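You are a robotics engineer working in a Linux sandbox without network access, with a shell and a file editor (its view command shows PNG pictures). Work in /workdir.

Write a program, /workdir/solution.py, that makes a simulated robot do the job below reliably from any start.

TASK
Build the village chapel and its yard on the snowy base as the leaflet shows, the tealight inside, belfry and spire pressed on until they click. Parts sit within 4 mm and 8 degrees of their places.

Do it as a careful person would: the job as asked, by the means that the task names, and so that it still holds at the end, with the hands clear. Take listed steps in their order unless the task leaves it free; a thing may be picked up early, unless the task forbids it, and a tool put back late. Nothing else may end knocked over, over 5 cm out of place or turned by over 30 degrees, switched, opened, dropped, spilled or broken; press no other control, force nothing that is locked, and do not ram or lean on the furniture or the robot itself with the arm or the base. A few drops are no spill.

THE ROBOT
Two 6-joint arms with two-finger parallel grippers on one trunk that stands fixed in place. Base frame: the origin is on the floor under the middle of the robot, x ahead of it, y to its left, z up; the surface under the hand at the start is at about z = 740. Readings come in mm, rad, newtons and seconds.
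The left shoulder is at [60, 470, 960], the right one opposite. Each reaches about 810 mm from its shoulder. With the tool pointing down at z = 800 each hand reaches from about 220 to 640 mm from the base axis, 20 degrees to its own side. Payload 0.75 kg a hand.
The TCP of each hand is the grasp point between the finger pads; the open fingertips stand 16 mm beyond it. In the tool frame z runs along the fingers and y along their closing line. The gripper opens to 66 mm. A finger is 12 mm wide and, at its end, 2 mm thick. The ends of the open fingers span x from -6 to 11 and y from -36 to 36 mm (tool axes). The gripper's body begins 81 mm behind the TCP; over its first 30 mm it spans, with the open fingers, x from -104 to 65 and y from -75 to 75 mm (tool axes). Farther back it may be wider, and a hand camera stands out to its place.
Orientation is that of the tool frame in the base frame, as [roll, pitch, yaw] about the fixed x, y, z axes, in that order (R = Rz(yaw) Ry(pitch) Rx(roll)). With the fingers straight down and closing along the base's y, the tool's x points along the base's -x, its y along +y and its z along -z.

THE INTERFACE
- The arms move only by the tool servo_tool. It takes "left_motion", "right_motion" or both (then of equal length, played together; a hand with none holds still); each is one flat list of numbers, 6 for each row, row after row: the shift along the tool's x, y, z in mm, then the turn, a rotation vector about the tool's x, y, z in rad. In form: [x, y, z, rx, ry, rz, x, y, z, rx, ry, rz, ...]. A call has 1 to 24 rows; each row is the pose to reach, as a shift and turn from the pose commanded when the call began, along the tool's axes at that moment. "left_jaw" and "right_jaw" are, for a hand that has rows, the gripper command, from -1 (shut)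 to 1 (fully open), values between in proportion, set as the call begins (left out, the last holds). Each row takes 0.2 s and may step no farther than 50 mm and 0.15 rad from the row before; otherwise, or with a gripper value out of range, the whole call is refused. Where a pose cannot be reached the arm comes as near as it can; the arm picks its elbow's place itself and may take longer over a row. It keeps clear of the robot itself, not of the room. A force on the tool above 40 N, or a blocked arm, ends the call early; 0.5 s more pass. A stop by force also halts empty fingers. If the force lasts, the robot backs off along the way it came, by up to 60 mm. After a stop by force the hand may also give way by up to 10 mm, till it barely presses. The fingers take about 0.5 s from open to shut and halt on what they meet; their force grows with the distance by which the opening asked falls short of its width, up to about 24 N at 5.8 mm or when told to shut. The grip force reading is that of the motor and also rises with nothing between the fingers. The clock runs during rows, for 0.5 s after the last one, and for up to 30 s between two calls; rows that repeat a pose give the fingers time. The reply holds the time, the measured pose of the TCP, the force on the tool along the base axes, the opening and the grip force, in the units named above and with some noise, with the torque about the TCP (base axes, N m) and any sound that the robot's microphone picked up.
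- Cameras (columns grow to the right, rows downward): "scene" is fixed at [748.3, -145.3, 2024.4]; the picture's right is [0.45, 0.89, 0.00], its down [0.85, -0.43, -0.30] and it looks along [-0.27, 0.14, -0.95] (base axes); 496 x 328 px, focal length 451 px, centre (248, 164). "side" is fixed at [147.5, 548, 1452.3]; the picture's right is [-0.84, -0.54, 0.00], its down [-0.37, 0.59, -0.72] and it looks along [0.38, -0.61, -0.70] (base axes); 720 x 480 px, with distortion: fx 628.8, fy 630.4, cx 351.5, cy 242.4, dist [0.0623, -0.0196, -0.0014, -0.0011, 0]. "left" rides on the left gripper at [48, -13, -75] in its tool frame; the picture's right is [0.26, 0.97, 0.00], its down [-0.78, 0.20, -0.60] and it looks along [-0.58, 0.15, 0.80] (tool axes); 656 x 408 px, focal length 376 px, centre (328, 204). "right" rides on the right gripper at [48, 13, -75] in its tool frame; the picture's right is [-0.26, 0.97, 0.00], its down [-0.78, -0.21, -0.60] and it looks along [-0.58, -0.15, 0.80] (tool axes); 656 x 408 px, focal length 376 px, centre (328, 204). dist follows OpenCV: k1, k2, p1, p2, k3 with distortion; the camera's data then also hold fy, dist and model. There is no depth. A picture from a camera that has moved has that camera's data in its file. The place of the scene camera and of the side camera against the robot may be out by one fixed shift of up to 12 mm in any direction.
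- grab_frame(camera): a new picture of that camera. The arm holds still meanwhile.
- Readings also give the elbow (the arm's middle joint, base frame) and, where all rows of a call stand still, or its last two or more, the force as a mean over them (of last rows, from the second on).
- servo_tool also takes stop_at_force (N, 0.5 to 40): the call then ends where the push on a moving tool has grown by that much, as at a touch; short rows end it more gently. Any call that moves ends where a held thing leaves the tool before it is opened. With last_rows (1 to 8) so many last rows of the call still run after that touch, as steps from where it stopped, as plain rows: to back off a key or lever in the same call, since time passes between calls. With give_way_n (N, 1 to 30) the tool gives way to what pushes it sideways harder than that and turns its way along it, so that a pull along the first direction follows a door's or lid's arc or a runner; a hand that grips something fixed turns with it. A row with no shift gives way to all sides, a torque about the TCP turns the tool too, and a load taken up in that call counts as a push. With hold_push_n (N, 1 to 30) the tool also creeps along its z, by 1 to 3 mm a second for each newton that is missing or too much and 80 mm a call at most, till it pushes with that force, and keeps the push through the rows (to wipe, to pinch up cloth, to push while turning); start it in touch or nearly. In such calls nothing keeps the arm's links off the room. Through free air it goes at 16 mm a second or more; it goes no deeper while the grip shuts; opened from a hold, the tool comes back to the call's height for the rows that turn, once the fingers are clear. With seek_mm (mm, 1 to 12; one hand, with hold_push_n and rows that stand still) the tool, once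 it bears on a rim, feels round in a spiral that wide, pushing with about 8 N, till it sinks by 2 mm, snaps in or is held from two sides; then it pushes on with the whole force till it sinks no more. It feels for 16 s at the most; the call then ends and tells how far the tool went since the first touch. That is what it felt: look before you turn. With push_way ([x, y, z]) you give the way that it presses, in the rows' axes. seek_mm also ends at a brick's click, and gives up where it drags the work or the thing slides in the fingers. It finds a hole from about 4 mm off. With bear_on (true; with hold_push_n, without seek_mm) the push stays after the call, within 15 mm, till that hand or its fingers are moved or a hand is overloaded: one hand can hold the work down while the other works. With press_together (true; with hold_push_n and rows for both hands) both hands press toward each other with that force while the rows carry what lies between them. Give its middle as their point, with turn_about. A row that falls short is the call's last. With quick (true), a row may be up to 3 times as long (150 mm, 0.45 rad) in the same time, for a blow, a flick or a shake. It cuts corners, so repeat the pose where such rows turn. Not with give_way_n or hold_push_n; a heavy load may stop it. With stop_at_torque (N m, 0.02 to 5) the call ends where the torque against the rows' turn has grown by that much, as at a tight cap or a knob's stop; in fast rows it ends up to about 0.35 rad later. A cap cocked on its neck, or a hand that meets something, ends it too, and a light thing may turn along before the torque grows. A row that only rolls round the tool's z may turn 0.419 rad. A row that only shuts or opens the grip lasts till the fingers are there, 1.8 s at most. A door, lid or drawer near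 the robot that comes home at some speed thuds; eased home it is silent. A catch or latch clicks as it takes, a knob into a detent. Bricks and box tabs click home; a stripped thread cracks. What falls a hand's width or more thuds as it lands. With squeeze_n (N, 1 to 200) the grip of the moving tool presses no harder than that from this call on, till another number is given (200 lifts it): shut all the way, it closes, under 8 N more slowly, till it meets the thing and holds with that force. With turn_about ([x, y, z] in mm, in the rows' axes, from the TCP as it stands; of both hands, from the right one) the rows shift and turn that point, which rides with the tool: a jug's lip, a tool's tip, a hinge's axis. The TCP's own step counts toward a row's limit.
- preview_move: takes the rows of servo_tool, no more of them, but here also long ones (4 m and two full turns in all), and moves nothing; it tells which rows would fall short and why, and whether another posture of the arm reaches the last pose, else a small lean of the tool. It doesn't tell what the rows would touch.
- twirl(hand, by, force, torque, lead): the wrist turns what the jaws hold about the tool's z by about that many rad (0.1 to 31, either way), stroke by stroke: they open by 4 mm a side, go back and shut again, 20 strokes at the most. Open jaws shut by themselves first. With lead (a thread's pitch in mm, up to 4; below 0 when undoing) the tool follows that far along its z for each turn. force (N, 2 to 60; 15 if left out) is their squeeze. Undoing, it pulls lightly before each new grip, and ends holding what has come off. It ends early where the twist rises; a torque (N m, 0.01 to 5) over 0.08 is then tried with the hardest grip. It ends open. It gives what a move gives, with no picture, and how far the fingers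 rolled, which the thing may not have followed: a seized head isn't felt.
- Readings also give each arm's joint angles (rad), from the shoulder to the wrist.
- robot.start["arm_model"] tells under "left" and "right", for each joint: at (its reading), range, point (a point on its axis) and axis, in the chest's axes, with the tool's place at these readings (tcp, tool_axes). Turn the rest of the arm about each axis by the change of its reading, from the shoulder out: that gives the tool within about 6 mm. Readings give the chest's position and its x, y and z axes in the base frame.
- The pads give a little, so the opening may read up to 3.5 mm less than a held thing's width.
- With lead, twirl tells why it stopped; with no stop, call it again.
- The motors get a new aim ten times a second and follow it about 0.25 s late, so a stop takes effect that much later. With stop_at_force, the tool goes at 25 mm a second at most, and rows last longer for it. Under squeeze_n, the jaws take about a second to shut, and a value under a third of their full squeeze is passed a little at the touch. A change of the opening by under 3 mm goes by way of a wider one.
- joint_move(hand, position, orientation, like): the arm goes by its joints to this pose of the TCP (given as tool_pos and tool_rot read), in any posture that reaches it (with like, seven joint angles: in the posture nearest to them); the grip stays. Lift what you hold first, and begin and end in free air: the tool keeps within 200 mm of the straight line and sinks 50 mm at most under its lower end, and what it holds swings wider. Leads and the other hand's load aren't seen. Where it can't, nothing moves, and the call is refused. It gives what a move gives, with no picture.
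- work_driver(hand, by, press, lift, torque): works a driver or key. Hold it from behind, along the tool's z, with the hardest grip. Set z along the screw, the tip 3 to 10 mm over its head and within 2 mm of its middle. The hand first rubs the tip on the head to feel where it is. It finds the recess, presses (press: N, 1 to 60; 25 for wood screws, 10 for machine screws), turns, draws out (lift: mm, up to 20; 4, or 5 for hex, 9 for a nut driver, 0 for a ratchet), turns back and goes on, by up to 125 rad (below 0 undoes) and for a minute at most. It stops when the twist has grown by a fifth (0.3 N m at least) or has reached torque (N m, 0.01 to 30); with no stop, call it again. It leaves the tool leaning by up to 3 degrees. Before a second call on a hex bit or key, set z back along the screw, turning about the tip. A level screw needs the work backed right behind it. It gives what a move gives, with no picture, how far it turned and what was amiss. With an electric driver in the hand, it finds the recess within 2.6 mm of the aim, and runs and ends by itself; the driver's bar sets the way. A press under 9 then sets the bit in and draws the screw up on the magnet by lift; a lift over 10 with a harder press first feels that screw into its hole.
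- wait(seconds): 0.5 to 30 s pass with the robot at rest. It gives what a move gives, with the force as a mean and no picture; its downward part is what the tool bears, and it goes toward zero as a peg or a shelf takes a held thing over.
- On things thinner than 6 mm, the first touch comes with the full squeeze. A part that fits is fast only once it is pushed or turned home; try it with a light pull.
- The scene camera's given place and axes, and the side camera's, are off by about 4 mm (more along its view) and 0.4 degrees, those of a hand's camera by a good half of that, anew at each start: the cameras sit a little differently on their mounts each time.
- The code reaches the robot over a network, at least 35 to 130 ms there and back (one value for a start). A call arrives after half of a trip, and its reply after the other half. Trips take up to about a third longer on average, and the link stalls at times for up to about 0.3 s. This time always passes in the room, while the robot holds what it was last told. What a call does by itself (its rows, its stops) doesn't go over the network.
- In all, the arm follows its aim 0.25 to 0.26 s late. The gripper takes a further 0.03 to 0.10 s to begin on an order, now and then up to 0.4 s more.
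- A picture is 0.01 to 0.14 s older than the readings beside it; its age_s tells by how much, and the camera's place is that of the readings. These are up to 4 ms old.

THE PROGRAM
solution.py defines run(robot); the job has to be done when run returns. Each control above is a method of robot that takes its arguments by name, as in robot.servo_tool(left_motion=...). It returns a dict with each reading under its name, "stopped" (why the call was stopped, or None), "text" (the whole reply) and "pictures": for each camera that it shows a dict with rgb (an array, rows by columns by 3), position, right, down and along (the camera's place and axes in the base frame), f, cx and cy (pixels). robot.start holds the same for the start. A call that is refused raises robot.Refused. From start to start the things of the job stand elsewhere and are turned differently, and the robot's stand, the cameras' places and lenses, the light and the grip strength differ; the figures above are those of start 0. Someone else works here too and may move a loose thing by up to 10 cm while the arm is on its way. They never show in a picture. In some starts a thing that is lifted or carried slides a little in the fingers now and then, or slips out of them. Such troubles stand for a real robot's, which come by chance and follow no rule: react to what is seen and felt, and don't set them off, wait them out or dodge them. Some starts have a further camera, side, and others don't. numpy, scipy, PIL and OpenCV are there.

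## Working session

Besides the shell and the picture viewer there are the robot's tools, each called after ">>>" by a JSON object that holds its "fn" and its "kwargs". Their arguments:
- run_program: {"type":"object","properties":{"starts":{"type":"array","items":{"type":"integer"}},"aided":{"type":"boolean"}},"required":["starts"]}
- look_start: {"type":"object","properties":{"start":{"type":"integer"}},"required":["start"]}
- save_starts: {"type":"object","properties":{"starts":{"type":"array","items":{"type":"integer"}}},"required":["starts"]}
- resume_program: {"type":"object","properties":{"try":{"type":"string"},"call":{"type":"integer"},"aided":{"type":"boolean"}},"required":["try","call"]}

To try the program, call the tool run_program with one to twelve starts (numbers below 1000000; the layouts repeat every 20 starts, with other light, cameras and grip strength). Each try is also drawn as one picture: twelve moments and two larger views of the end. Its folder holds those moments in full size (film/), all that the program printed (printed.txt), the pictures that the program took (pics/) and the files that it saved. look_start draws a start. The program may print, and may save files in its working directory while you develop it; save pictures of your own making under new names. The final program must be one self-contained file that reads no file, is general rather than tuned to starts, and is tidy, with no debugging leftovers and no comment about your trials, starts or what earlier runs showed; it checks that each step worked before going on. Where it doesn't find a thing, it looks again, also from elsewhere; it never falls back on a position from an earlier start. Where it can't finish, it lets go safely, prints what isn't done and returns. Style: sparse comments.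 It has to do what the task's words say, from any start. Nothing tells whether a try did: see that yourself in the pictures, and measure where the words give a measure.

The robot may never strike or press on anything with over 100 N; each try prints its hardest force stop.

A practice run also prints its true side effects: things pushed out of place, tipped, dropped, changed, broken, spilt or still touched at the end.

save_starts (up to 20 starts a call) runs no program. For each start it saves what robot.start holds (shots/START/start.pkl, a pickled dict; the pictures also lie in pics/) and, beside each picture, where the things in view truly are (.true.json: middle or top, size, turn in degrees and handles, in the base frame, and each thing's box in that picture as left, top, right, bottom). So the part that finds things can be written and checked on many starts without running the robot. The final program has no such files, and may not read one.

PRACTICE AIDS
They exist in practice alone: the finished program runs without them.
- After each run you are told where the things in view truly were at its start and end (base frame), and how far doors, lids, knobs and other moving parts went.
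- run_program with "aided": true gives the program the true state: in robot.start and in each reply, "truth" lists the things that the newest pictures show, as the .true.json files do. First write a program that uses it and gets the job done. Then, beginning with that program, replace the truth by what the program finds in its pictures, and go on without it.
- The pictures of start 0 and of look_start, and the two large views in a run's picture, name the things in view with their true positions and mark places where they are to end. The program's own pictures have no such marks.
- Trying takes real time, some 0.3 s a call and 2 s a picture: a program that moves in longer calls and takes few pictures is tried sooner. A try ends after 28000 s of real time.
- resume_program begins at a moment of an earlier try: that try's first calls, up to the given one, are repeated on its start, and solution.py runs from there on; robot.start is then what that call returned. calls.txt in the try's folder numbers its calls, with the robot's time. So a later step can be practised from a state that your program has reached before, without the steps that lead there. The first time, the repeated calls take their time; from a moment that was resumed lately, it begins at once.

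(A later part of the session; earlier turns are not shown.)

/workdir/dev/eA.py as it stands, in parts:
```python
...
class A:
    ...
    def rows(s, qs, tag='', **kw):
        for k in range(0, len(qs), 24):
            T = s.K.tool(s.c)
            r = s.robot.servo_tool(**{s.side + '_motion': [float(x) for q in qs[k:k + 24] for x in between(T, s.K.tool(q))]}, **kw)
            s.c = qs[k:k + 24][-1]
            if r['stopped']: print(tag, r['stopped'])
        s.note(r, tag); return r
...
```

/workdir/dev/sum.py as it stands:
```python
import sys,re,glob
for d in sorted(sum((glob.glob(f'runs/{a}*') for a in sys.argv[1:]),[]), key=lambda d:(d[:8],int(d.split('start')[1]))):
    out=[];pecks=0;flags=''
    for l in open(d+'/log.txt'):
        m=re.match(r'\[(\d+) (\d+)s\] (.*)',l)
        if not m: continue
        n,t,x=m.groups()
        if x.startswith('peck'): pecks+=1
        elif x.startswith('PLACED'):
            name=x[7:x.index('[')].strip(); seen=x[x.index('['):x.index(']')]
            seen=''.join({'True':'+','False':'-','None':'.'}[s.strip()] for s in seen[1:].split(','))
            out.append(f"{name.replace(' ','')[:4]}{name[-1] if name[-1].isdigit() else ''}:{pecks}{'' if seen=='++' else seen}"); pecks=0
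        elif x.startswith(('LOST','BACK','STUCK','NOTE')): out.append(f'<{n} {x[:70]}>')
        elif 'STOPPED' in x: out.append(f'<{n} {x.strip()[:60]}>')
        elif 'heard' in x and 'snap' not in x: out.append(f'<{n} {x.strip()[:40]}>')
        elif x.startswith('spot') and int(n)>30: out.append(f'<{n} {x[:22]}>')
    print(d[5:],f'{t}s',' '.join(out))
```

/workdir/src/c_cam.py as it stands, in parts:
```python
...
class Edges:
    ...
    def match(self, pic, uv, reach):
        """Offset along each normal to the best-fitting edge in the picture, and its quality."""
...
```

>>> {"fn": "run_program", "kwargs": {"starts": [8,9,10,11,12,13,14,15,16,17,18,19]}}

```text
start 8: the program ran to its end; ended at 919 s after 643 calls; force stops 0; side effects: none; picture: runs/023_start8/film.png
truly, at the start (base frame, mm): snowy base middle [474.0, -25.0, 750.0], turned -86.0 degrees; battery tealight middle [384.0, -282.0, 761.0], turned -99.0 degrees; door gable middle [528.0, 209.0, 804.0], turned -85.0 degrees; window gable middle [567.0, 212.0, 804.0], turned -85.0 degrees; chapel wall middle [450.0, 203.0, 778.0], turned -85.0 degrees; chapel wall middle [489.0, 206.0, 778.0], turned -85.0 degrees; snowy roof middle [573.0, -248.0, 784.0], turned -90.0 degrees; picket fence middle [295.0, 190.0, 766.0], turned -85.0 degrees; picket fence middle [334.0, 193.0, 766.0], turned -85.0 degrees; picket fence middle [373.0, 196.0, 766.0], turned -85.0 degrees; picket fence middle [412.0, 199.0, 766.0], turned -85.0 degrees; snowman middle [304.0, 63.0, 776.0], turned -91.0 degrees; brush tree middle [303.0, 3.0, 781.0], turned -91.0 degrees; brush tree middle [302.0, -57.0, 781.0], turned -91.0 degrees; street lantern middle [301.0, -117.0, 790.0], turned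 -91.0 degrees; tall brush tree middle [300.0, -177.0, 796.0], turned -91.0 degrees
truly, at the end (base frame, mm): snowy base middle [475.0, -25.0, 750.0], turned -86.0 degrees; battery tealight middle [499.0, -2.0, 770.0], turned 159.0 degrees; door gable middle [462.0, -5.0, 807.0], turned -86.0 degrees; window gable middle [536.0, 0.0, 807.0], turned -86.0 degrees; chapel wall middle [502.0, -40.0, 792.0], turned 4.0 degrees; chapel wall middle [496.0, 34.0, 792.0], turned 4.0 degrees; snowy roof middle [502.0, -3.0, 850.0], turned -86.0 degrees; picket fence middle [441.0, -140.0, 769.0], turned -176.0 degrees; picket fence middle [396.0, -70.0, 769.0], turned -86.0 degrees; picket fence middle [389.0, 41.0, 769.0], turned -86.0 degrees; picket fence middle [426.0, 85.0, 769.0], turned 4.0 degrees; snowman middle [439.0, -77.0, 779.0], turned -86.0 degrees; brush tree middle [533.0, 85.0, 784.0], turned 94.0 degrees; brush tree middle [497.0, -120.0, 784.0], turned 94.0 degrees; street lantern middle [424.0, 44.0, 793.0], turned -11.0 degrees; tall brush tree middle [548.0, -100.0, 799.0], turned 49.0 degrees

start 9: the program ran to its end; ended at 954 s after 647 calls; force stops 0; side effects: none; picture: runs/023_start9/film.png
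truly, at the start (base frame, mm): snowy base middle [493.0, -25.0, 750.0], turned -81.0 degrees; battery tealight middle [330.0, -208.0, 761.0], turned -95.0 degrees; door gable middle [566.0, 219.0, 804.0], turned -89.0 degrees; window gable middle [605.0, 220.0, 804.0], turned -89.0 degrees; chapel wall middle [488.0, 217.0, 778.0], turned -89.0 degrees; chapel wall middle [527.0, 218.0, 778.0], turned -89.0 degrees; snowy roof middle [573.0, -248.0, 784.0], turned -90.0 degrees; picket fence middle [332.0, 214.0, 766.0], turned -89.0 degrees; picket fence middle [371.0, 215.0, 766.0], turned -89.0 degrees; picket fence middle [410.0, 216.0, 766.0], turned -89.0 degrees; picket fence middle [449.0, 217.0, 766.0], turned -89.0 degrees; snowman middle [288.0, 100.0, 776.0], turned -88.0 degrees; brush tree middle [290.0, 40.0, 781.0], turned -88.0 degrees; brush tree middle [292.0, -20.0, 781.0], turned -88.0 degrees; street lantern middle [294.0, -80.0, 790.0], turned -88.0 degrees; tall brush tree middle [296.0, -140.0, 796.0], turned -88.0 degrees
truly, at the end (base frame, mm): snowy base middle [455.0, -6.0, 750.0], turned -80.0 degrees; battery tealight middle [476.0, 18.0, 770.0], turned -137.0 degrees; door gable middle [440.0, 11.0, 807.0], turned -79.0 degrees; window gable middle [513.0, 25.0, 807.0], turned -79.0 degrees; chapel wall middle [483.0, -18.0, 792.0], turned 11.0 degrees; chapel wall middle [470.0, 54.0, 792.0], turned 11.0 degrees; snowy roof middle [479.0, 19.0, 850.0], turned -79.0 degrees; picket fence middle [434.0, -124.0, 769.0], turned -169.0 degrees; picket fence middle [382.0, -61.0, 769.0], turned 101.0 degrees; picket fence middle [361.0, 50.0, 769.0], turned -80.0 degrees; picket fence middle [393.0, 97.0, 769.0], turned 10.0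 degrees; snowman middle [425.0, -62.0, 779.0], turned -80.0 degrees; brush tree middle [500.0, 110.0, 784.0], turned 101.0 degrees; brush tree middle [488.0, -97.0, 784.0], turned 115.0 degrees; street lantern middle [397.0, 56.0, 793.0], turned -3.0 degrees; tall brush tree middle [536.0, -72.0, 799.0], turned -79.0 degrees

start 10: the program ran to its end; ended at 443 s after 307 calls; force stops 0; side effects: none; picture: runs/023_start10/film.png
truly, at the start (base frame, mm): snowy base middle [504.0, -12.0, 750.0], turned -92.0 degrees; battery tealight middle [320.0, -242.0, 761.0], turned -55.0 degrees; door gable middle [573.0, 198.0, 804.0], turned -95.0 degrees; window gable middle [612.0, 195.0, 804.0], turned -95.0 degrees; chapel wall middle [495.0, 204.0, 778.0], turned -95.0 degrees; chapel wall middle [534.0, 201.0, 778.0], turned -95.0 degrees; snowy roof middle [566.0, -237.0, 784.0], turned -97.0 degrees; picket fence middle [340.0, 216.0, 766.0], turned -95.0 degrees; picket fence middle [378.0, 213.0, 766.0], turned -95.0 degrees; picket fence middle [417.0, 210.0, 766.0], turned -95.0 degrees; picket fence middle [456.0, 207.0, 766.0], turned -95.0 degrees; snowman middle [339.0, 79.0, 776.0], turned -90.0 degrees; brush tree middle [339.0, 19.0, 781.0], turned -90.0 degrees; brush tree middle [339.0, -41.0, 781.0], turned -90.0 degrees; street lantern middle [339.0, -101.0, 790.0], turned -90.0 degrees; tall brush tree middle [339.0, -161.0, 796.0], turned -90.0 degrees
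truly, at the end (base frame, mm): snowy base middle [504.0, -12.0, 750.0], turned -92.0 degrees; battery tealight middle [530.0, 8.0, 770.0], turned -116.0 degrees; door gable middle [492.0, 8.0, 807.0], turned -92.0 degrees; window gable middle [566.0, 6.0, 807.0], turned -93.0 degrees; chapel wall middle [528.0, -30.0, 792.0], turned -2.0 degrees; chapel wall middle [535.0, 199.0, 778.0], turned -95.0 degrees; snowy roof middle [566.0, -237.0, 784.0], turned -97.0 degrees; picket fence middle [341.0, 215.0, 766.0], turned -94.0 degrees; picket fence middle [379.0, 212.0, 766.0], turned -94.0 degrees; picket fence middle [418.0, 209.0, 766.0], turned -94.0 degrees; picket fence middle [457.0, 206.0, 766.0], turned -94.0 degrees; snowman middle [339.0, 79.0, 776.0], turned -90.0 degrees; brush tree middle [339.0, 19.0, 781.0], turned -90.0 degrees; brush tree middle [339.0, -41.0, 781.0], turned -90.0 degrees; street lantern middle [339.0, -101.0, 790.0], turned -90.0 degrees; tall brush tree middle [339.0, -161.0, 796.0], turned -90.0 degrees
STUCK there is no free way to the place of the wall

start 11: the program ran to its end; ended at 954 s after 623 calls; force stops 0; side effects: none; picture: runs/023_start11/film.png
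truly, at the start (base frame, mm): snowy base middle [478.0, -6.0, 750.0], turned -91.0 degrees; battery tealight middle [348.0, -295.0, 761.0], turned -92.0 degrees; door gable middle [560.0, 202.0, 804.0], turned -94.0 degrees; window gable middle [599.0, 199.0, 804.0], turned -94.0 degrees; chapel wall middle [482.0, 207.0, 778.0], turned -94.0 degrees; chapel wall middle [521.0, 204.0, 778.0], turned -94.0 degrees; snowy roof middle [587.0, -238.0, 784.0], turned -95.0 degrees; picket fence middle [327.0, 218.0, 766.0], turned -94.0 degrees; picket fence middle [366.0, 216.0, 766.0], turned -94.0 degrees; picket fence middle [404.0, 213.0, 766.0], turned -94.0 degrees; picket fence middle [443.0, 210.0, 766.0], turned -94.0 degrees; snowman middle [295.0, 78.0, 776.0], turned -91.0 degrees; brush tree middle [294.0, 18.0, 781.0], turned -91.0 degrees; brush tree middle [293.0, -42.0, 781.0], turned -91.0 degrees; street lantern middle [292.0, -102.0, 790.0], turned -91.0 degrees; tall brush tree middle [291.0, -162.0, 796.0], turned -91.0 degrees
truly, at the end (base frame, mm): snowy base middle [479.0, -7.0, 750.0], turned -91.0 degrees; battery tealight middle [504.0, 12.0, 770.0], turned 162.0 degrees; door gable middle [468.0, 13.0, 807.0], turned -91.0 degrees; window gable middle [542.0, 12.0, 807.0], turned -91.0 degrees; chapel wall middle [505.0, -25.0, 792.0], turned -1.0 degrees; chapel wall middle [506.0, 49.0, 792.0], turned -1.0 degrees; snowy roof middle [507.0, 13.0, 850.0], turned -91.0 degrees; picket fence middle [435.0, -119.0, 769.0], turned 179.0 degrees; picket fence middle [396.0, -46.0, 769.0], turned -91.0 degrees; picket fence middle [399.0, 67.0, 769.0], turned -91.0 degrees; picket fence middle [439.0, 107.0, 769.0], turned -1.0 degrees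; snowman middle [439.0, -56.0, 779.0], turned -92.0 degrees; brush tree middle [546.0, 98.0, 784.0], turned 89.0 degrees; brush tree middle [493.0, -103.0, 784.0], turned 89.0 degrees; street lantern middle [435.0, 65.0, 793.0], turned -16.0 degrees; tall brush tree middle [545.0, -88.0, 799.0], turned -61.0 degrees

start 12: the program ran to its end; ended at 999 s after 670 calls; force stops 0; side effects: none; picture: runs/023_start12/film.png
truly, at the start (base frame, mm): snowy base middle [484.0, -24.0, 750.0], turned -100.0 degrees; battery tealight middle [373.0, -230.0, 761.0], turned -82.0 degrees; door gable middle [546.0, 193.0, 804.0], turned -90.0 degrees; window gable middle [585.0, 192.0, 804.0], turned -90.0 degrees; chapel wall middle [468.0, 193.0, 778.0], turned -90.0 degrees; chapel wall middle [507.0, 193.0, 778.0], turned -90.0 degrees; snowy roof middle [573.0, -248.0, 784.0], turned -90.0 degrees; picket fence middle [312.0, 195.0, 766.0], turned -90.0 degrees; picket fence middle [351.0, 194.0, 766.0], turned -90.0 degrees; picket fence middle [390.0, 194.0, 766.0], turned -90.0 degrees; picket fence middle [429.0, 194.0, 766.0], turned -90.0 degrees; snowman middle [320.0, 90.0, 776.0], turned -89.0 degrees; brush tree middle [321.0, 30.0, 781.0], turned -89.0 degrees; brush tree middle [323.0, -30.0, 781.0], turned -89.0 degrees; street lantern middle [324.0, -90.0, 790.0], turned -89.0 degrees; tall brush tree middle [326.0, -150.0, 796.0], turned -89.0 degrees
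truly, at the end (base frame, mm): snowy base middle [468.0, -11.0, 750.0], turned -101.0 degrees; battery tealight middle [497.0, 4.0, 770.0], turned -122.0 degrees; door gable middle [460.0, 10.0, 807.0], turned -101.0 degrees; window gable middle [533.0, -3.0, 807.0], turned -101.0 degrees; chapel wall middle [490.0, -33.0, 792.0], turned -11.0 degrees; chapel wall middle [503.0, 40.0, 792.0], turned -11.0 degrees; snowy roof middle [499.0, 3.0, 850.0], turned -100.0 degrees; picket fence middle [405.0, -114.0, 769.0], turned 169.0 degrees; picket fence middle [380.0, -36.0, 769.0], turned 79.0 degrees; picket fence middle [401.0, 75.0, 769.0], turned -101.0 degrees; picket fence middle [447.0, 107.0, 769.0], turned -11.0 degrees; snowman middle [419.0, -53.0, 779.0], turned -101.0 degrees; brush tree middle [551.0, 81.0, 784.0], turned -101.0 degrees; brush tree middle [466.0, -108.0, 784.0], turned 49.0 degrees; street lantern middle [436.0, 68.0, 793.0], turned -26.0 degrees; tall brush tree middle [520.0, -102.0, 799.0], turned 64.0 degrees

start 13: the program ran to its end; ended at 982 s after 685 calls; force stops 0; side effects: none; picture: runs/023_start13/film.png
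truly, at the start (base frame, mm): snowy base middle [500.0, -11.0, 750.0], turned -95.0 degrees; battery tealight middle [373.0, -286.0, 761.0], turned -88.0 degrees; door gable middle [596.0, 208.0, 804.0], turned -92.0 degrees; window gable middle [635.0, 207.0, 804.0], turned -92.0 degrees; chapel wall middle [518.0, 210.0, 778.0], turned -92.0 degrees; chapel wall middle [557.0, 209.0, 778.0], turned -92.0 degrees; snowy roof middle [547.0, -232.0, 784.0], turned -89.0 degrees; picket fence middle [362.0, 215.0, 766.0], turned -92.0 degrees; picket fence middle [401.0, 214.0, 766.0], turned -92.0 degrees; picket fence middle [440.0, 212.0, 766.0], turned -92.0 degrees; picket fence middle [479.0, 211.0, 766.0], turned -92.0 degrees; snowman middle [303.0, 54.0, 776.0], turned -94.0 degrees; brush tree middle [299.0, -6.0, 781.0], turned -94.0 degrees; brush tree middle [295.0, -66.0, 781.0], turned -94.0 degrees; street lantern middle [292.0, -125.0, 790.0], turned -94.0 degrees; tall brush tree middle [288.0, -185.0, 796.0], turned -94.0 degrees
truly, at the end (base frame, mm): snowy base middle [487.0, 5.0, 750.0], turned -95.0 degrees; battery tealight middle [515.0, 23.0, 770.0], turned -18.0 degrees; door gable middle [478.0, 26.0, 807.0], turned -95.0 degrees; window gable middle [552.0, 20.0, 807.0], turned -95.0 degrees; chapel wall middle [512.0, -14.0, 792.0], turned -5.0 degrees; chapel wall middle [518.0, 59.0, 792.0], turned -5.0 degrees; snowy roof middle [517.0, 23.0, 850.0], turned -95.0 degrees; picket fence middle [437.0, -104.0, 769.0], turned 176.0 degrees; picket fence middle [403.0, -29.0, 769.0], turned -95.0 degrees; picket fence middle [412.0, 83.0, 769.0], turned -95.0 degrees; picket fence middle [455.0, 120.0, 769.0], turned -5.0 degrees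; snowman middle [443.0, -42.0, 779.0], turned -95.0 degrees; brush tree middle [561.0, 105.0, 784.0], turned -95.0 degrees; brush tree middle [496.0, -92.0, 784.0], turned 85.0 degrees; street lantern middle [448.0, 80.0, 793.0], turned -20.0 degrees; tall brush tree middle [549.0, -80.0, 799.0], turned -110.0 degrees

start 14: the program ran to its end; ended at 678 s after 488 calls; force stops 0; side effects: none; picture: runs/023_start14/film.png
truly, at the start (base frame, mm): snowy base middle [545.0, -8.0, 750.0], turned -94.0 degrees; battery tealight middle [351.0, -257.0, 761.0], turned -89.0 degrees; door gable middle [592.0, 216.0, 804.0], turned -91.0 degrees; window gable middle [631.0, 215.0, 804.0], turned -91.0 degrees; chapel wall middle [514.0, 218.0, 778.0], turned -91.0 degrees; chapel wall middle [553.0, 217.0, 778.0], turned -91.0 degrees; snowy roof middle [567.0, -235.0, 784.0], turned -84.0 degrees; picket fence middle [358.0, 221.0, 766.0], turned -91.0 degrees; picket fence middle [397.0, 220.0, 766.0], turned -91.0 degrees; picket fence middle [436.0, 219.0, 766.0], turned -91.0 degrees; picket fence middle [475.0, 219.0, 766.0], turned -91.0 degrees; snowman middle [351.0, 50.0, 776.0], turned -91.0 degrees; brush tree middle [350.0, -10.0, 781.0], turned -91.0 degrees; brush tree middle [350.0, -70.0, 781.0], turned -91.0 degrees; street lantern middle [349.0, -130.0, 790.0], turned -91.0 degrees; tall brush tree middle [349.0, -190.0, 796.0], turned -91.0 degrees
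truly, at the end (base frame, mm): snowy base middle [504.0, 0.0, 750.0], turned -94.0 degrees; battery tealight middle [531.0, 18.0, 770.0], turned -153.0 degrees; door gable middle [494.0, 21.0, 807.0], turned -94.0 degrees; window gable middle [568.0, 15.0, 807.0], turned -94.0 degrees; chapel wall middle [529.0, -19.0, 792.0], turned -4.0 degrees; chapel wall middle [534.0, 55.0, 792.0], turned -4.0 degrees; snowy roof middle [533.0, 18.0, 850.0], turned -94.0 degrees; picket fence middle [357.0, 221.0, 766.0], turned -91.0 degrees; picket fence middle [396.0, 220.0, 766.0], turned -91.0 degrees; picket fence middle [435.0, 219.0, 766.0], turned -91.0 degrees; picket fence middle [474.0, 219.0, 766.0], turned -91.0 degrees; snowman middle [350.0, 49.0, 777.0], turned -91.0 degrees; brush tree middle [577.0, 100.0, 784.0], turned -93.0 degrees; brush tree middle [387.0, 8.0, 752.0], turned -69.0 degrees; street lantern middle [348.0, -131.0, 790.0], turned -90.0 degrees; tall brush tree middle [348.0, -191.0, 796.0], turned -90.0 degrees
STUCK the tree can't be found

start 15: the program ran to its end; ended at 1025 s after 702 calls; force stops 0; side effects: none; picture: runs/023_start15/film.png
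truly, at the start (base frame, mm): snowy base middle [479.0, -35.0, 750.0], turned -91.0 degrees; battery tealight middle [370.0, -277.0, 761.0], turned -95.0 degrees; door gable middle [520.0, 214.0, 804.0], turned -89.0 degrees; window gable middle [559.0, 214.0, 804.0], turned -89.0 degrees; chapel wall middle [442.0, 213.0, 778.0], turned -89.0 degrees; chapel wall middle [481.0, 213.0, 778.0], turned -89.0 degrees; snowy roof middle [573.0, -248.0, 784.0], turned -90.0 degrees; picket fence middle [286.0, 211.0, 766.0], turned -89.0 degrees; picket fence middle [325.0, 212.0, 766.0], turned -89.0 degrees; picket fence middle [364.0, 212.0, 766.0], turned -89.0 degrees; picket fence middle [403.0, 213.0, 766.0], turned -89.0 degrees; snowman middle [313.0, 114.0, 776.0], turned -86.0 degrees; brush tree middle [317.0, 54.0, 781.0], turned -86.0 degrees; brush tree middle [321.0, -6.0, 781.0], turned -86.0 degrees; street lantern middle [326.0, -66.0, 790.0], turned -86.0 degrees; tall brush tree middle [330.0, -125.0, 796.0], turned -86.0 degrees
truly, at the end (base frame, mm): snowy base middle [463.0, -25.0, 750.0], turned -92.0 degrees; battery tealight middle [489.0, -5.0, 770.0], turned 23.0 degrees; door gable middle [452.0, -4.0, 807.0], turned -91.0 degrees; window gable middle [526.0, -6.0, 807.0], turned -91.0 degrees; chapel wall middle [488.0, -42.0, 792.0], turned 178.0 degrees; chapel wall middle [490.0, 32.0, 792.0], turned -2.0 degrees; snowy roof middle [491.0, -5.0, 850.0], turned -92.0 degrees; picket fence middle [417.0, -136.0, 769.0], turned 178.0 degrees; picket fence middle [379.0, -62.0, 769.0], turned 88.0 degrees; picket fence middle [383.0, 50.0, 769.0], turned 88.0 degrees; picket fence middle [424.0, 89.0, 769.0], turned -2.0 degrees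; snowman middle [421.0, -73.0, 779.0], turned -92.0 degrees; brush tree middle [531.0, 79.0, 784.0], turned 88.0 degrees; brush tree middle [476.0, -121.0, 784.0], turned 58.0 degrees; street lantern middle [419.0, 49.0, 793.0], turned -19.0 degrees; tall brush tree middle [528.0, -107.0, 799.0], turned 73.0 degrees

start 16: the program ran to its end; ended at 185 s after 118 calls; force stops 0; side effects: none; picture: runs/023_start16/film.png
truly, at the start (base frame, mm): snowy base middle [474.0, -24.0, 750.0], turned -94.0 degrees; battery tealight middle [308.0, -284.0, 761.0], turned -86.0 degrees; door gable middle [581.0, 200.0, 804.0], turned -86.0 degrees; window gable middle [620.0, 202.0, 804.0], turned -86.0 degrees; chapel wall middle [503.0, 195.0, 778.0], turned -86.0 degrees; chapel wall middle [542.0, 197.0, 778.0], turned -86.0 degrees; snowy roof middle [594.0, -242.0, 784.0], turned -85.0 degrees; picket fence middle [347.0, 184.0, 766.0], turned -86.0 degrees; picket fence middle [386.0, 187.0, 766.0], turned -86.0 degrees; picket fence middle [425.0, 189.0, 766.0], turned -86.0 degrees; picket fence middle [464.0, 192.0, 766.0], turned -86.0 degrees; snowman middle [310.0, 84.0, 776.0], turned -87.0 degrees; brush tree middle [314.0, 24.0, 781.0], turned -87.0 degrees; brush tree middle [317.0, -36.0, 781.0], turned -87.0 degrees; street lantern middle [321.0, -96.0, 790.0], turned -87.0 degrees; tall brush tree middle [324.0, -156.0, 796.0], turned -87.0 degrees
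truly, at the end (base frame, mm): snowy base middle [475.0, -23.0, 750.0], turned -94.0 degrees; battery tealight middle [502.0, -4.0, 770.0], turned 30.0 degrees; door gable middle [465.0, -2.0, 807.0], turned -94.0 degrees; window gable middle [620.0, 203.0, 804.0], turned -86.0 degrees; chapel wall middle [503.0, 195.0, 778.0], turned -86.0 degrees; chapel wall middle [542.0, 197.0, 778.0], turned -86.0 degrees; snowy roof middle [594.0, -242.0, 784.0], turned -85.0 degrees; picket fence middle [347.0, 184.0, 766.0], turned -86.0 degrees; picket fence middle [386.0, 187.0, 766.0], turned -86.0 degrees; picket fence middle [425.0, 189.0, 766.0], turned -86.0 degrees; picket fence middle [464.0, 192.0, 766.0], turned -86.0 degrees; snowman middle [310.0, 84.0, 776.0], turned -87.0 degrees; brush tree middle [314.0, 24.0, 781.0], turned -87.0 degrees; brush tree middle [317.0, -36.0, 781.0], turned -87.0 degrees; street lantern middle [321.0, -96.0, 790.0], turned -87.0 degrees; tall brush tree middle [324.0, -156.0, 796.0], turned -87.0 degrees
STUCK there is no free way to the place of the door gable

start 17: the program ran to its end; ended at 282 s after 189 calls; force stops 0; side effects: none; picture: runs/023_start17/film.png
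truly, at the start (base frame, mm): snowy base middle [520.0, -24.0, 750.0], turned -85.0 degrees; battery tealight middle [358.0, -238.0, 761.0], turned -110.0 degrees; door gable middle [539.0, 202.0, 804.0], turned -90.0 degrees; window gable middle [578.0, 202.0, 804.0], turned -90.0 degrees; chapel wall middle [461.0, 203.0, 778.0], turned -90.0 degrees; chapel wall middle [500.0, 203.0, 778.0], turned -90.0 degrees; snowy roof middle [570.0, -245.0, 784.0], turned -94.0 degrees; picket fence middle [305.0, 204.0, 766.0], turned -90.0 degrees; picket fence middle [344.0, 204.0, 766.0], turned -90.0 degrees; picket fence middle [383.0, 204.0, 766.0], turned -90.0 degrees; picket fence middle [422.0, 203.0, 766.0], turned -90.0 degrees; snowman middle [300.0, 90.0, 776.0], turned -80.0 degrees; brush tree middle [311.0, 31.0, 781.0], turned -80.0 degrees; brush tree middle [321.0, -28.0, 781.0], turned -80.0 degrees; street lantern middle [332.0, -87.0, 790.0], turned -80.0 degrees; tall brush tree middle [343.0, -146.0, 796.0], turned -80.0 degrees
truly, at the end (base frame, mm): snowy base middle [488.0, 5.0, 750.0], turned -84.0 degrees; battery tealight middle [511.0, 27.0, 770.0], turned -148.0 degrees; door gable middle [474.0, 23.0, 807.0], turned -84.0 degrees; window gable middle [548.0, 30.0, 807.0], turned -84.0 degrees; chapel wall middle [514.0, -10.0, 792.0], turned 6.0 degrees; chapel wall middle [500.0, 203.0, 778.0], turned -90.0 degrees; snowy roof middle [570.0, -245.0, 784.0], turned -94.0 degrees; picket fence middle [305.0, 204.0, 766.0], turned -90.0 degrees; picket fence middle [344.0, 204.0, 766.0], turned -90.0 degrees; picket fence middle [383.0, 204.0, 766.0], turned -90.0 degrees; picket fence middle [422.0, 204.0, 766.0], turned -90.0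 degrees; snowman middle [300.0, 90.0, 776.0], turned -80.0 degrees; brush tree middle [311.0, 31.0, 781.0], turned -80.0 degrees; brush tree middle [321.0, -28.0, 781.0], turned -80.0 degrees; street lantern middle [332.0, -87.0, 790.0], turned -80.0 degrees; tall brush tree middle [343.0, -146.0, 796.0], turned -80.0 degrees
STUCK there is no free way to the place of the wall

start 18: the program ran to its end; ended at 554 s after 367 calls; force stops 0; side effects: none; picture: runs/023_start18/film.png
truly, at the start (base frame, mm): snowy base middle [534.0, -34.0, 750.0], turned -94.0 degrees; battery tealight middle [341.0, -288.0, 761.0], turned -84.0 degrees; door gable middle [588.0, 203.0, 804.0], turned -92.0 degrees; window gable middle [627.0, 202.0, 804.0], turned -92.0 degrees; chapel wall middle [510.0, 205.0, 778.0], turned -92.0 degrees; chapel wall middle [549.0, 204.0, 778.0], turned -92.0 degrees; snowy roof middle [573.0, -248.0, 784.0], turned -90.0 degrees; picket fence middle [354.0, 209.0, 766.0], turned -92.0 degrees; picket fence middle [393.0, 208.0, 766.0], turned -92.0 degrees; picket fence middle [432.0, 207.0, 766.0], turned -92.0 degrees; picket fence middle [471.0, 206.0, 766.0], turned -92.0 degrees; snowman middle [363.0, 98.0, 776.0], turned -94.0 degrees; brush tree middle [359.0, 38.0, 781.0], turned -94.0 degrees; brush tree middle [354.0, -22.0, 781.0], turned -94.0 degrees; street lantern middle [349.0, -82.0, 790.0], turned -94.0 degrees; tall brush tree middle [345.0, -142.0, 796.0], turned -94.0 degrees
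truly, at the end (base frame, mm): snowy base middle [497.0, -18.0, 750.0], turned -95.0 degrees; battery tealight middle [524.0, 0.0, 770.0], turned 176.0 degrees; door gable middle [487.0, 3.0, 807.0], turned -95.0 degrees; window gable middle [561.0, -3.0, 807.0], turned -94.0 degrees; chapel wall middle [521.0, -37.0, 792.0], turned -5.0 degrees; chapel wall middle [527.0, 36.0, 792.0], turned -5.0 degrees; snowy roof middle [525.0, 0.0, 849.0], turned -95.0 degrees; picket fence middle [353.0, 209.0, 766.0], turned -91.0 degrees; picket fence middle [392.0, 208.0, 766.0], turned -91.0 degrees; picket fence middle [431.0, 207.0, 766.0], turned -91.0 degrees; picket fence middle [470.0, 206.0, 766.0], turned -91.0 degrees; snowman middle [364.0, 98.0, 777.0], turned -95.0 degrees; brush tree middle [375.0, -137.0, 764.0], turned -137.0 degrees; brush tree middle [354.0, -22.0, 781.0], turned -95.0 degrees; street lantern middle [349.0, -82.0, 790.0], turned -95.0 degrees; tall brush tree middle [341.0, -145.0, 797.0], turned -102.0 degrees
STUCK the tree can't be found

start 19: the program ran to its end; ended at 1053 s after 753 calls; force stops 0; side effects: none; picture: runs/023_start19/film.png
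truly, at the start (base frame, mm): snowy base middle [524.0, -17.0, 750.0], turned -90.0 degrees; battery tealight middle [368.0, -200.0, 761.0], turned -100.0 degrees; door gable middle [545.0, 201.0, 804.0], turned -93.0 degrees; window gable middle [584.0, 199.0, 804.0], turned -93.0 degrees; chapel wall middle [467.0, 205.0, 778.0], turned -93.0 degrees; chapel wall middle [506.0, 203.0, 778.0], turned -93.0 degrees; snowy roof middle [565.0, -238.0, 784.0], turned -93.0 degrees; picket fence middle [311.0, 214.0, 766.0], turned -93.0 degrees; picket fence middle [350.0, 212.0, 766.0], turned -93.0 degrees; picket fence middle [389.0, 210.0, 766.0], turned -93.0 degrees; picket fence middle [428.0, 208.0, 766.0], turned -93.0 degrees; snowman middle [293.0, 92.0, 776.0], turned -87.0 degrees; brush tree middle [296.0, 32.0, 781.0], turned -87.0 degrees; brush tree middle [299.0, -28.0, 781.0], turned -87.0 degrees; street lantern middle [302.0, -88.0, 790.0], turned -87.0 degrees; tall brush tree middle [305.0, -148.0, 796.0], turned -87.0 degrees
truly, at the end (base frame, mm): snowy base middle [513.0, -3.0, 750.0], turned -90.0 degrees; battery tealight middle [539.0, 18.0, 770.0], turned -160.0 degrees; door gable middle [502.0, 17.0, 807.0], turned -90.0 degrees; window gable middle [576.0, 17.0, 807.0], turned -90.0 degrees; chapel wall middle [539.0, -20.0, 792.0], turned 0.0 degrees; chapel wall middle [539.0, 54.0, 792.0], turned 0.0 degrees; snowy roof middle [540.0, 17.0, 850.0], turned -90.0 degrees; picket fence middle [471.0, -116.0, 769.0], turned 180.0 degrees; picket fence middle [431.0, -43.0, 769.0], turned 90.0 degrees; picket fence middle [431.0, 69.0, 769.0], turned -90.0 degrees; picket fence middle [471.0, 110.0, 769.0], turned 0.0 degrees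; snowman middle [473.0, -53.0, 779.0], turned -91.0 degrees; brush tree middle [579.0, 103.0, 784.0], turned -91.0 degrees; brush tree middle [529.0, -99.0, 784.0], turned 60.0 degrees; street lantern middle [467.0, 69.0, 793.0], turned -15.0 degrees; tall brush tree middle [581.0, -83.0, 799.0], turned -120.0 degrees
```

```bash
cd /workdir; python dev/sum.py 023
```

```text
023_start8 914s teal:1 door:2 wind:1 wall1:9+. wall2:3 roof:0 belf:1 spir:1 tree1:1 tree2:1 tall:1+- lant:2 snow:1 fenc1:1 fenc2:1 fenc3:1 fenc4:2
023_start9 919s teal:1 door:1 wind:1 wall1:3+- wall2:3 roof:0 belf:2 spir:1 tree1:1 tree2:2 tall:1+- lant:2 snow:1 fenc1:1 fenc2:1 fenc3:1 fenc4:1
023_start10 439s teal:1 door:1 wind:1 wall1:4+- <179 BACK there is no free way to the place of the wall> wall2:1 <215 BACK there is no free way to the place of the wall> wall2:1 <249 BACK there is no free way to the place of the wall> wall2:1 <284 BACK there is no free way to the place of the wall> wall2:1 <307 STUCK there is no free way to the place of the wall>
023_start11 912s teal:1 door:2 wind:3 wall1:3+- wall2:3+. roof:0 belf:1+- spir:1 tree1:1 tree2:1 tall:2 lant:1 snow:1 fenc1:1 fenc2:1+- fenc3:2 fenc4:1
023_start12 923s teal:1 door:1 wind:12 wall1:3 wall2:3+. roof:0 belf:2 spir:1 tree1:1 tree2:2 tall:1 lant:1 snow:1 fenc1:1 fenc2:1 fenc3:1 fenc4:1
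023_start13 931s teal:3 door:1 wind:1 wall1:3+. wall2:6+. roof:0 belf:2 spir:1 tree1:1 tree2:1 tall:1 lant:1 snow:1 fenc1:1 fenc2:1 fenc3:1 fenc4:1
023_start14 711s teal:2 door:2 wind:4 wall1:7+- wall2:3+. roof:0+- belf:10 spir:1 tree1:1 <473 STOPPED stopped in row 15 (right hand): the held thing left > <473 text ['heard: thud', 'stopped in row 15 > <474 LOST tree 2 [409.16 -64.45 832.59]> <482 spot strip 0.18299495 > <488 spot strip 0.36893943 > <488 STUCK the tree can't be found>
023_start15 964s teal:1 door:2 wind:2 wall1:5+- wall2:9+. roof:0 belf:1 spir:1 tree1:1 tree2:1 tall:1 lant:1 snow:1 fenc1:3 fenc2:1 fenc3:1 fenc4:2
023_start16 175s teal:4 door:3 <116 BACK the right arm has no free way back> <118 STUCK there is no free way to the place of the door gable>
023_start17 268s teal:2 door:1 wind:1 wall1:4 <187 BACK the right arm has no free way back> <189 STUCK there is no free way to the place of the wall>
023_start18 544s teal:1 door:1 wind:1 wall1:7+- wall2:3+. roof:0 belf:1 spir:1 <348 STOPPED stopped in row 6 (left hand): the held thing left th> <348 text ['heard: thud', 'stopped in row 6 (> <349 LOST tree 1 [427.49  38.07 881.49]> <358 spot strip 0.23252964 > <366 spot strip 0.2656645 [> <367 STUCK the tree can't be found>
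023_start19 1005s teal:1 door:2 wind:1 wall1:4 wall2:2+. roof:0 belf:1 spir:2 <376 BACK the tree doesn't go in> tree1:5 tree1:1 tree2:4 tall:1+- lant:9 snow:1 fenc1:3 fenc2:5 fenc3:1 fenc4:1
```

```bash
cd /workdir; awk '/^\[(46[0-9]|47[0-8]) /' runs/023_start14/log.txt | cut -c1-260; echo ------; awk '/^\[(33[5-9]|34[0-9]|35[0-3]) /' runs/023_start18/log.txt | cut -c1-260; sed -n '470,475p' runs/023_start14/calls.txt | cut -c1-300
```

```text
[460 654s]   move right True at [ 387.7 -431.1 1156.5] miss [-1.05 -0.26  3.37] dq [  4. -11.   1.  -7.  -6.   9.] F [3.4 1.1 2.1] gap 65.7
[460 654s] saved tree_1
[460 654s] PLAN tree 2 right 0.29 [165, 0] [ 0.  0. 42.] 0.0
[461 656s]   move left True at [ 381.1  446.9 1155.3] miss [-3.69  0.3   5.57] dq [ -4. -21.   4.   7.  -5.  -7.] F [ 3.7 -1.   2. ] gap 65.9
[462 658s]   move right True at [ 363.7 -138.1  894.3] miss [ 2.48 -0.04 -5.84] dq [ -2.  19. -12.  -4.   1.   1.] F [-4.6 -3.1  0.4] gap 65.7
[463 659s]   view 463_0 right tree 2:75/88 strip:128/131 |u| 1.0 moved [-0.92  1.68  0.23  0.07  0.04  0.02]
[463 659s] PLAN tree 2 right 0.29 [165, 0] [ 0.  0. 42.] 0.0
[464 661s]   move right True at [350.2 -63.4 834.4] miss [ 0.02 -1.21  0.55] dq [-2. -1. -1.  1.  6. -7.] F [1.  2.  1.6] gap 39.8
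[465 662s]   view 465_0 right tree 2:68/83 strip:43/44 |u| 0.4 moved [-0.12 -0.25  0.06  0.09 -0.03  0.02]
[466 663s]   move right True at [349.  -64.1 809.8] miss [-1.03 -1.96 -0.95] dq [-2. -5. 14.  3. -9. -5.] F [1.3 1.  0.9] gap 39.8
[467 664s]   move right True at [349.5 -63.1 806.9] miss [-0.56 -1.   -0.84] dq [-1.  1.  2.  3.  2. -5.] F [-3.5 -4.2  0.4] gap 39.8
[468 665s]   move right True at [350.1 -61.7 799.8] miss [0.04 0.4  0.99] dq [-0. -4.  3.  2. -5. -4.] F [0.7 0.9 1.1] gap 39.8
[469 665s]   view 469_0 right tree 2:68/86 |u| 0.2 moved [-0.05  0.02  0.03 -0.04  0.05  0.  ]
[471 668s]   move right True at [349.8 -61.6 813.1] miss [ 0.24  0.66 -0.6 ] dq [  0.   7. -11.  -0.  10.  -1.] F [-0.9 -0.6 -3.3] gap 21.7
[472 669s]   move right True at [349.4 -61.4 835.1] miss [-0.48  0.2   0.04] dq [ 1. -0. -0.  1.  1.  1.] F [-1.1 -0.6 -3.1] gap 21.7
[473 672s]   STOPPED stopped in row 15 (right hand): the held thing left the tool; the commanded pose is now the measured one
[473 672s]   text ['heard: thud', 'stopped in row 15 (right hand): the held thing left the tool; the commanded pose is now the measured one'] {'heard': 'thud'}
[473 672s]   move right False at [413.8 -63.5 886. ] miss [-98.1   31.43  47.28] dq [  161.  -273.   357.     9.   -71. -1692.] F [ 4.2  5.2 -0.4] gap 0.0
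[474 673s] LOST tree 2 [409.16 -64.45 832.59]
[476 674s]   move right True at [412.6 -62.5 920. ] miss [-0.94 -0.15 -0.85] dq [ 1.  0.  3. -0.  0. -1.] F [-0.3 -1.1 -1.1] gap 39.8
[476 675s] PLAN tree 2 right 0.29 [165, 0] [ 0.  0. 42.] 0.0
[477 676s]   move right True at [309.6 -49.7 851.1] miss [-0.57  0.06  2.58] dq [-2. -4. -1.  8.  5. -2.] F [0.5 0.5 1.3] gap 65.8
[478 677s]   view 478_0 right tree 2:9/85 strip:63/64 |u| 0.8 moved [ 1.3  -1.85  0.23  0.11  0.09  0.02]
[478 677s]   view 478_1 right strip:63/64 |u| 0.7 moved [ 0.37 -1.11  0.26  0.03 -0.02  0.01]
------
[335 475s]   move right True at [ 384.  -444.3 1156. ] miss [-2.23 -0.69  4.9 ] dq [ -4. -17.   3.   4.  -7.  -6.] F [3.3 0.4 2.2] gap 65.6
[336 478s]   move left True at [343.2 104.9 892.4] miss [ 0.1   0.32 -6.42] dq [-0. 18. -6. -2.  3.  5.] F [-3.3  3.5 -0.4] gap 65.7
[337 479s]   view 337_0 left tree 1:74/82 strip:84/84 |u| 1.1 moved [-0.1   1.52 -0.4   0.23  0.09 -0.14]
[337 479s] PLAN tree 1 left 0.71 [0, 0] [ 0.  0. 42.] 30.0
[338 481s]   move left True at [356.   33.1 832.6] miss [-0.57  0.91 -1.49] dq [-2.  3.  0.  2.  5. -3.] F [-0.4  0.5  1.7] gap 40.0
[339 483s]   view 339_0 left tree 1:29/37 strip:50/50 |u| 0.7 moved [ 0.11 -0.69 -0.06 -0.    0.    0.07]
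[340 483s]   move left True at [355.6  31.6 811.7] miss [-0.28 -0.68  0.49] dq [ 0.  1. -3.  1.  5. -2.] F [ 0.8 -0.9  1.4] gap 40.0
[341 484s]   move left True at [356.   32.3 808.4] miss [0.11 0.02 0.2 ] dq [ 0. -2.  3.  3. -5.  1.] F [ 1.4 -0.7  1.7] gap 40.0
[342 484s]   move left True at [356.3  31.7 801. ] miss [ 0.43 -0.56  1.82] dq [ 0. -4.  1.  4. -3. -2.] F [-2.8  2.4  1. ] gap 40.0
[343 485s]   view 343_0 left tree 1:53/70 |u| 0.2 moved [-0.04  0.05 -0.02 -0.01 -0.   -0.  ]
[344 486s]   move left True at [356.4  32.4 800.2] miss [0.49 0.07 0.95] dq [ 0. -3.  1. -3. -3.  2.] F [-3.2  3.9  0.5] gap 40.0
[346 488s]   move left True at [357.   31.6 816.5] miss [0.36 0.04 1.61] dq [ 0. -4. -0. -6.  1.  3.] F [ 0.2  0.4 -2.7] gap 22.1
[347 489s]   move left True at [356.6  32.5 839.3] miss [-0.37  0.91  0.81] dq [ 1. -4.  3. -7. -0.  6.] F [-0.3 -0.3 -2.9] gap 22.1
[348 492s]   STOPPED stopped in row 6 (left hand): the held thing left the tool; the commanded pose is now the measured one
[348 492s]   text ['heard: thud', 'stopped in row 6 (left hand): the held thing left the tool; the commanded pose is now the measured one'] {'heard': 'thud'}
[348 492s]   move left False at [431.6  42.6 938.2] miss [-137.22  -33.62   98.53] dq [ 180. -526.  659.   52. -207.   70.] F [ 1.1 -2.   1.1] gap 0.2
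[349 492s] LOST tree 1 [427.49  38.07 881.49]
[351 494s]   move left True at [429.   41.2 972.9] miss [-0.35 -0.46  1.52] dq [ 1.  0. -5. -1.  6.  0.] F [-0.5 -0.6 -1.5] gap 39.9
[351 494s] PLAN tree 1 left 0.71 [0, 0] [ 0.  0. 42.] 30.0
[352 496s]   move left True at [334.6  68.2 848.2] miss [-1.68  0.68 -0.42] dq [-1. -3.  7.  7. -2. -7.] F [ 0.4 -0.3  1.8] gap 65.9
[353 497s]   view 353_0 left tree 1:2/85 strip:71/73 |u| 0.3 moved [ 0.57 -0.23  0.11  0.04  0.04 -0.02]
[353 497s]   view 353_1 left strip:71/73 |u| 0.2 moved [ 0.26  0.15  0.11  0.01  0.01 -0.02]
470 647.2 s servo_tool
471 648.6 s servo_tool
472 649.8 s servo_tool
473 653.4 s servo_tool
474 654.2 s joint_move
475 655.5 s servo_tool
```

View /workdir/runs/023_start18/film.png

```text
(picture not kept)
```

```bash
cd /workdir; cat > dev/holds.py <<'EOF'
import sys,re,glob
want=sys.argv[2:]
for d in sorted(glob.glob(f'runs/{sys.argv[1]}*'), key=lambda d:(d[:8],int(d.split('start')[1]))):
    name=None; rows={}
    for l in open(d+'/log.txt'):
        m=re.match(r'\[(\d+) (\d+)s\] (.*)',l)
        if not m: continue
        n,t,x=m.groups()
        p=re.match(r'PLAN (.*) (left|right) .* (\S+)$',x)
        if p: name,side=p[1],p[2]; rows[name]=dict(side=side,tilt=p[3],g=[],mv=None); opened=None
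        elif name and x.startswith('  move '+side):
            g=float(x.split('gap')[1]); r=rows[name]; r['g'].append(g)
        elif name and x.startswith('  view') and side in x and ' base' in x+' ' and rows[name]['mv'] is None and name in x and 'moved' in x:
            rows[name]['mv']=x.split('moved')[1]
    for name,r in rows.items():
        if any(w in name for w in want):
            g=r['g']; lo=[a for a in g if a<min(g)+6 or a<33]
            print(d[9:],name,r['side'][0],r['tilt'],lo[:4],lo[-1:],r['mv'])
EOF
python dev/holds.py 023 tree
```

```text
start8 tree 1 l 10.0 [24.2, 24.2, 24.1, 24.1] [24.1]  [ 0.47 -0.49  0.15 -0.22 -0.28  0.01]
start8 tree 2 r 0.0 [22.9, 22.9, 22.9, 22.9] [22.8]  [-0.05  0.3   0.22  0.28 -0.3   0.  ]
start8 tall tree r 10.0 [25.0, 25.0, 25.0, 25.0] [25.1]  [ 0.89  0.53  0.05  0.13 -0.76 -0.  ]
start9 tree 1 l 0.0 [23.4, 23.4, 23.3, 23.3] [23.2]  [ 1.36  0.05  0.67 -1.43 -0.94  0.02]
start9 tree 2 r 0.0 [22.6, 22.6, 19.9, 19.9] [19.7]  [-0.27 -0.16 -0.67  0.41  1.8  -0.01]
start9 tall tree r 15.0 [25.8, 25.8, 25.8, 25.8] [25.7]  [-0.15  0.    0.13  0.17 -0.17 -0.03]
start11 tree 1 l 15.0 [23.6, 23.6, 23.6, 23.6] [23.4]  [ 0.92 -0.18 -0.04 -0.11 -1.26  0.02]
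start11 tree 2 r 0.0 [22.4, 22.4, 22.4, 22.4] [22.3]  [-1.11  0.58  0.83 -0.06 -0.27  0.  ]
start11 tall tree r 15.0 [25.2, 25.2, 25.2, 25.2] [25.4]  [-0.69  1.5   0.39  2.26 -0.5  -0.27]
start12 tree 1 l 30.0 [23.1, 23.1, 23.1, 23.1] [22.9]  [-0.38 -0.17 -0.31 -0.09  0.43 -0.02]
start12 tree 2 r 0.0 [24.3, 24.2, 24.2, 24.2] [24.2]  [ 0.77 -0.22  0.13  1.89  0.02 -0.02]
start12 tall tree r 5.0 [26.2, 26.2, 26.2, 26.2] [25.8]  [ 1.24 -0.25  0.13 -0.24 -1.06 -0.01]
start13 tree 1 l 25.0 [23.3, 23.3, 23.3, 23.3] [23.3]  [ 1.31  0.18 -0.08  0.07 -1.68  0.01]
start13 tree 2 r 0.0 [22.7, 22.7, 22.7, 22.7] [22.6]  [-0.6  -0.17 -0.05 -0.    0.53  0.01]
start13 tall tree r 15.0 [25.0, 25.0, 25.0, 25.0] [25.0]  [-1.88 -0.99 -0.23 -0.35  1.48  0.14]
start14 tree 1 l 30.0 [25.8, 25.8, 25.8, 25.8] [24.7]  [ 3.42  0.3   1.17  0.45 -3.06  0.11]
start14 tree 2 r 0.0 [65.8, 65.8, 65.8, 65.8] [65.8] None
start15 tree 1 l 15.0 [24.1, 24.1, 24.1, 24.1] [23.9]  [ 0.42 -0.32  0.02 -0.11 -0.37  0.02]
start15 tree 2 r 0.0 [24.1, 24.0, 20.5, 20.5] [20.4]  [ 0.72 -0.42 -1.13 -0.82  1.5  -0.01]
start15 tall tree r 5.0 [25.8, 25.8, 25.8, 25.8] [25.9]  [ 0.87  0.11  0.21  0.42 -0.7   0.02]
start18 tree 1 l 30.0 [65.9, 65.9, 65.9, 65.9] [65.9] None
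start19 tree 1 l 25.0 [24.0, 24.0, 24.0, 24.0] [23.6]  [ 0.86 -0.28  0.17  0.45 -1.12  0.09]
start19 tree 2 r 0.0 [22.7, 22.7, 22.7, 22.7] [22.2]  [ 0.27 -0.78 -0.16 -0.34  0.14 -0.  ]
start19 tall tree r 20.0 [25.5, 25.5, 25.5, 25.5] [25.8]  [ 0.41  0.63 -0.04  1.26 -0.42 -0.26]
```

```bash
cd /workdir; python dev/holds.py 02[23] '' | awk '{s=$0; sub(/.*\] +\[/,"",s); sub(/\]/,"",s); n=split(s,a," "); big=0; if (n==6) {if (a[3]>1.5||a[3]<-1.5||a[1]^2+a[2]^2>9||a[4]^2+a[5]^2+a[6]^2>9) big=1}; if (big) print}' | cut -c1-170; echo; python dev/holds.py 023_start1[48] '' | cut -c1-170
```

```text
start5 lantern l 20.0 [32.3, 32.3, 32.3, 32.3] [31.5]  [ 2.38 -3.34  1.5  -1.82 -1.34 -0.35]
start6 tealight r 30.0 [34.0, 34.0, 34.0, 34.0] [34.0]  [ 2.69  1.7  -0.43 -0.28 -0.57 -0.24]
start7 lantern l 35.0 [32.0, 32.0, 32.0, 32.0] [32.3]  [1.51 0.97 4.06 0.14 0.58 0.13]
start13 lantern l 20.0 [31.7, 31.7, 31.7, 31.7] [31.3]  [ 1.91 -3.78  0.56 -3.04 -1.42 -0.56]
start14 tree 1 l 30.0 [25.8, 25.8, 25.8, 25.8] [24.7]  [ 3.42  0.3   1.17  0.45 -3.06  0.11]
start19 lantern l 20.0 [31.5, 31.5, 31.5, 16.2] [32.7]  [ 1.5   0.92  2.36  1.15 -0.82  0.23]

start14 base r 50.0 [18.1, 18.1, 18.1, 18.1] [18.3]  [ 0.25  0.62 -0.15  0.05 -0.09 -0.02]
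start14 tealight r 30.0 [34.1, 34.1, 34.1, 34.1] [34.1]  [ 1.44  0.88 -0.43 -0.38 -0.4  -0.11]
start14 door gable l 20.0 [20.0, 20.0, 20.0, 20.0] [19.6]  [ 0.19  0.61  0.2   0.17 -0.22  0.5 ]
start14 window gable l 45.0 [20.0, 20.0, 20.0, 20.0] [19.7]  [ 0.41  0.34 -0.27  0.37 -0.38  0.73]
start14 wall 1 l 25.0 [16.3, 16.3, 16.3, 16.3] [15.7]  [ 0.22 -0.26 -0.09  0.49  0.06  0.1 ]
start14 wall 2 l 25.0 [15.7, 15.7, 15.7, 15.7] [15.8]  [-0.02 -0.65 -0.26  0.43  0.06  0.31]
start14 roof r 50.0 [31.8, 31.8, 31.8, 31.8] [32.1]  [ 0.69 -0.21  0.23  0.03  0.27  0.03]
start14 belfry r 35.0 [25.8, 25.8, 26.1, 26.1] [25.9]  [ 0.36 -1.58 -0.7  -2.52 -0.94 -0.08]
start14 spire r 35.0 [30.5, 30.5, 30.5, 30.5] [30.5]  [-0.49 -0.59  0.14 -0.38  0.02  0.04]
start14 tree 1 l 30.0 [25.8, 25.8, 25.8, 25.8] [24.7]  [ 3.42  0.3   1.17  0.45 -3.06  0.11]
start14 tree 2 r 0.0 [65.8, 65.8, 65.8, 65.8] [65.8] None
start18 base r 30.0 [17.7, 17.7, 17.7, 17.7] [18.4]  [-1.    0.1  -0.28 -0.43  0.46  0.05]
start18 tealight r 20.0 [34.3, 34.3, 33.3, 33.3] [33.3]  [-1.08  0.65  0.07  0.45 -0.49 -0.1 ]
start18 door gable l 20.0 [20.0, 20.0, 20.0, 20.0] [20.0]  [ 0.55  0.02 -0.03  0.08 -0.29  0.44]
start18 window gable l 50.0 [20.3, 20.3, 20.3, 20.3] [19.7]  [ 0.58  0.21 -0.39  0.07 -0.78  0.17]
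start18 wall 1 l 30.0 [16.0, 16.0, 16.0, 16.0] [16.0]  [ 0.04  0.54  0.05 -0.06  0.02  0.  ]
start18 wall 2 l 25.0 [15.9, 15.9, 15.9, 15.9] [16.0]  [ 0.19 -0.66 -0.6   0.23 -0.39  0.51]
start18 roof r 40.0 [31.5, 31.5, 31.5, 31.5] [32.3]  [-0.4   0.37  0.74  0.03  0.26 -0.32]
start18 belfry r 25.0 [25.7, 25.7, 25.7, 25.7] [25.7]  [ 0.54  0.34  0.28  0.03  0.08 -0.01]
start18 spire r 30.0 [29.6, 29.6, 29.6, 29.6] [29.6]  [ 0.51 -0.03  0.14 -0.36  0.03  0.05]
start18 tree 1 l 30.0 [65.9, 65.9, 65.9, 65.9] [65.9] None
```

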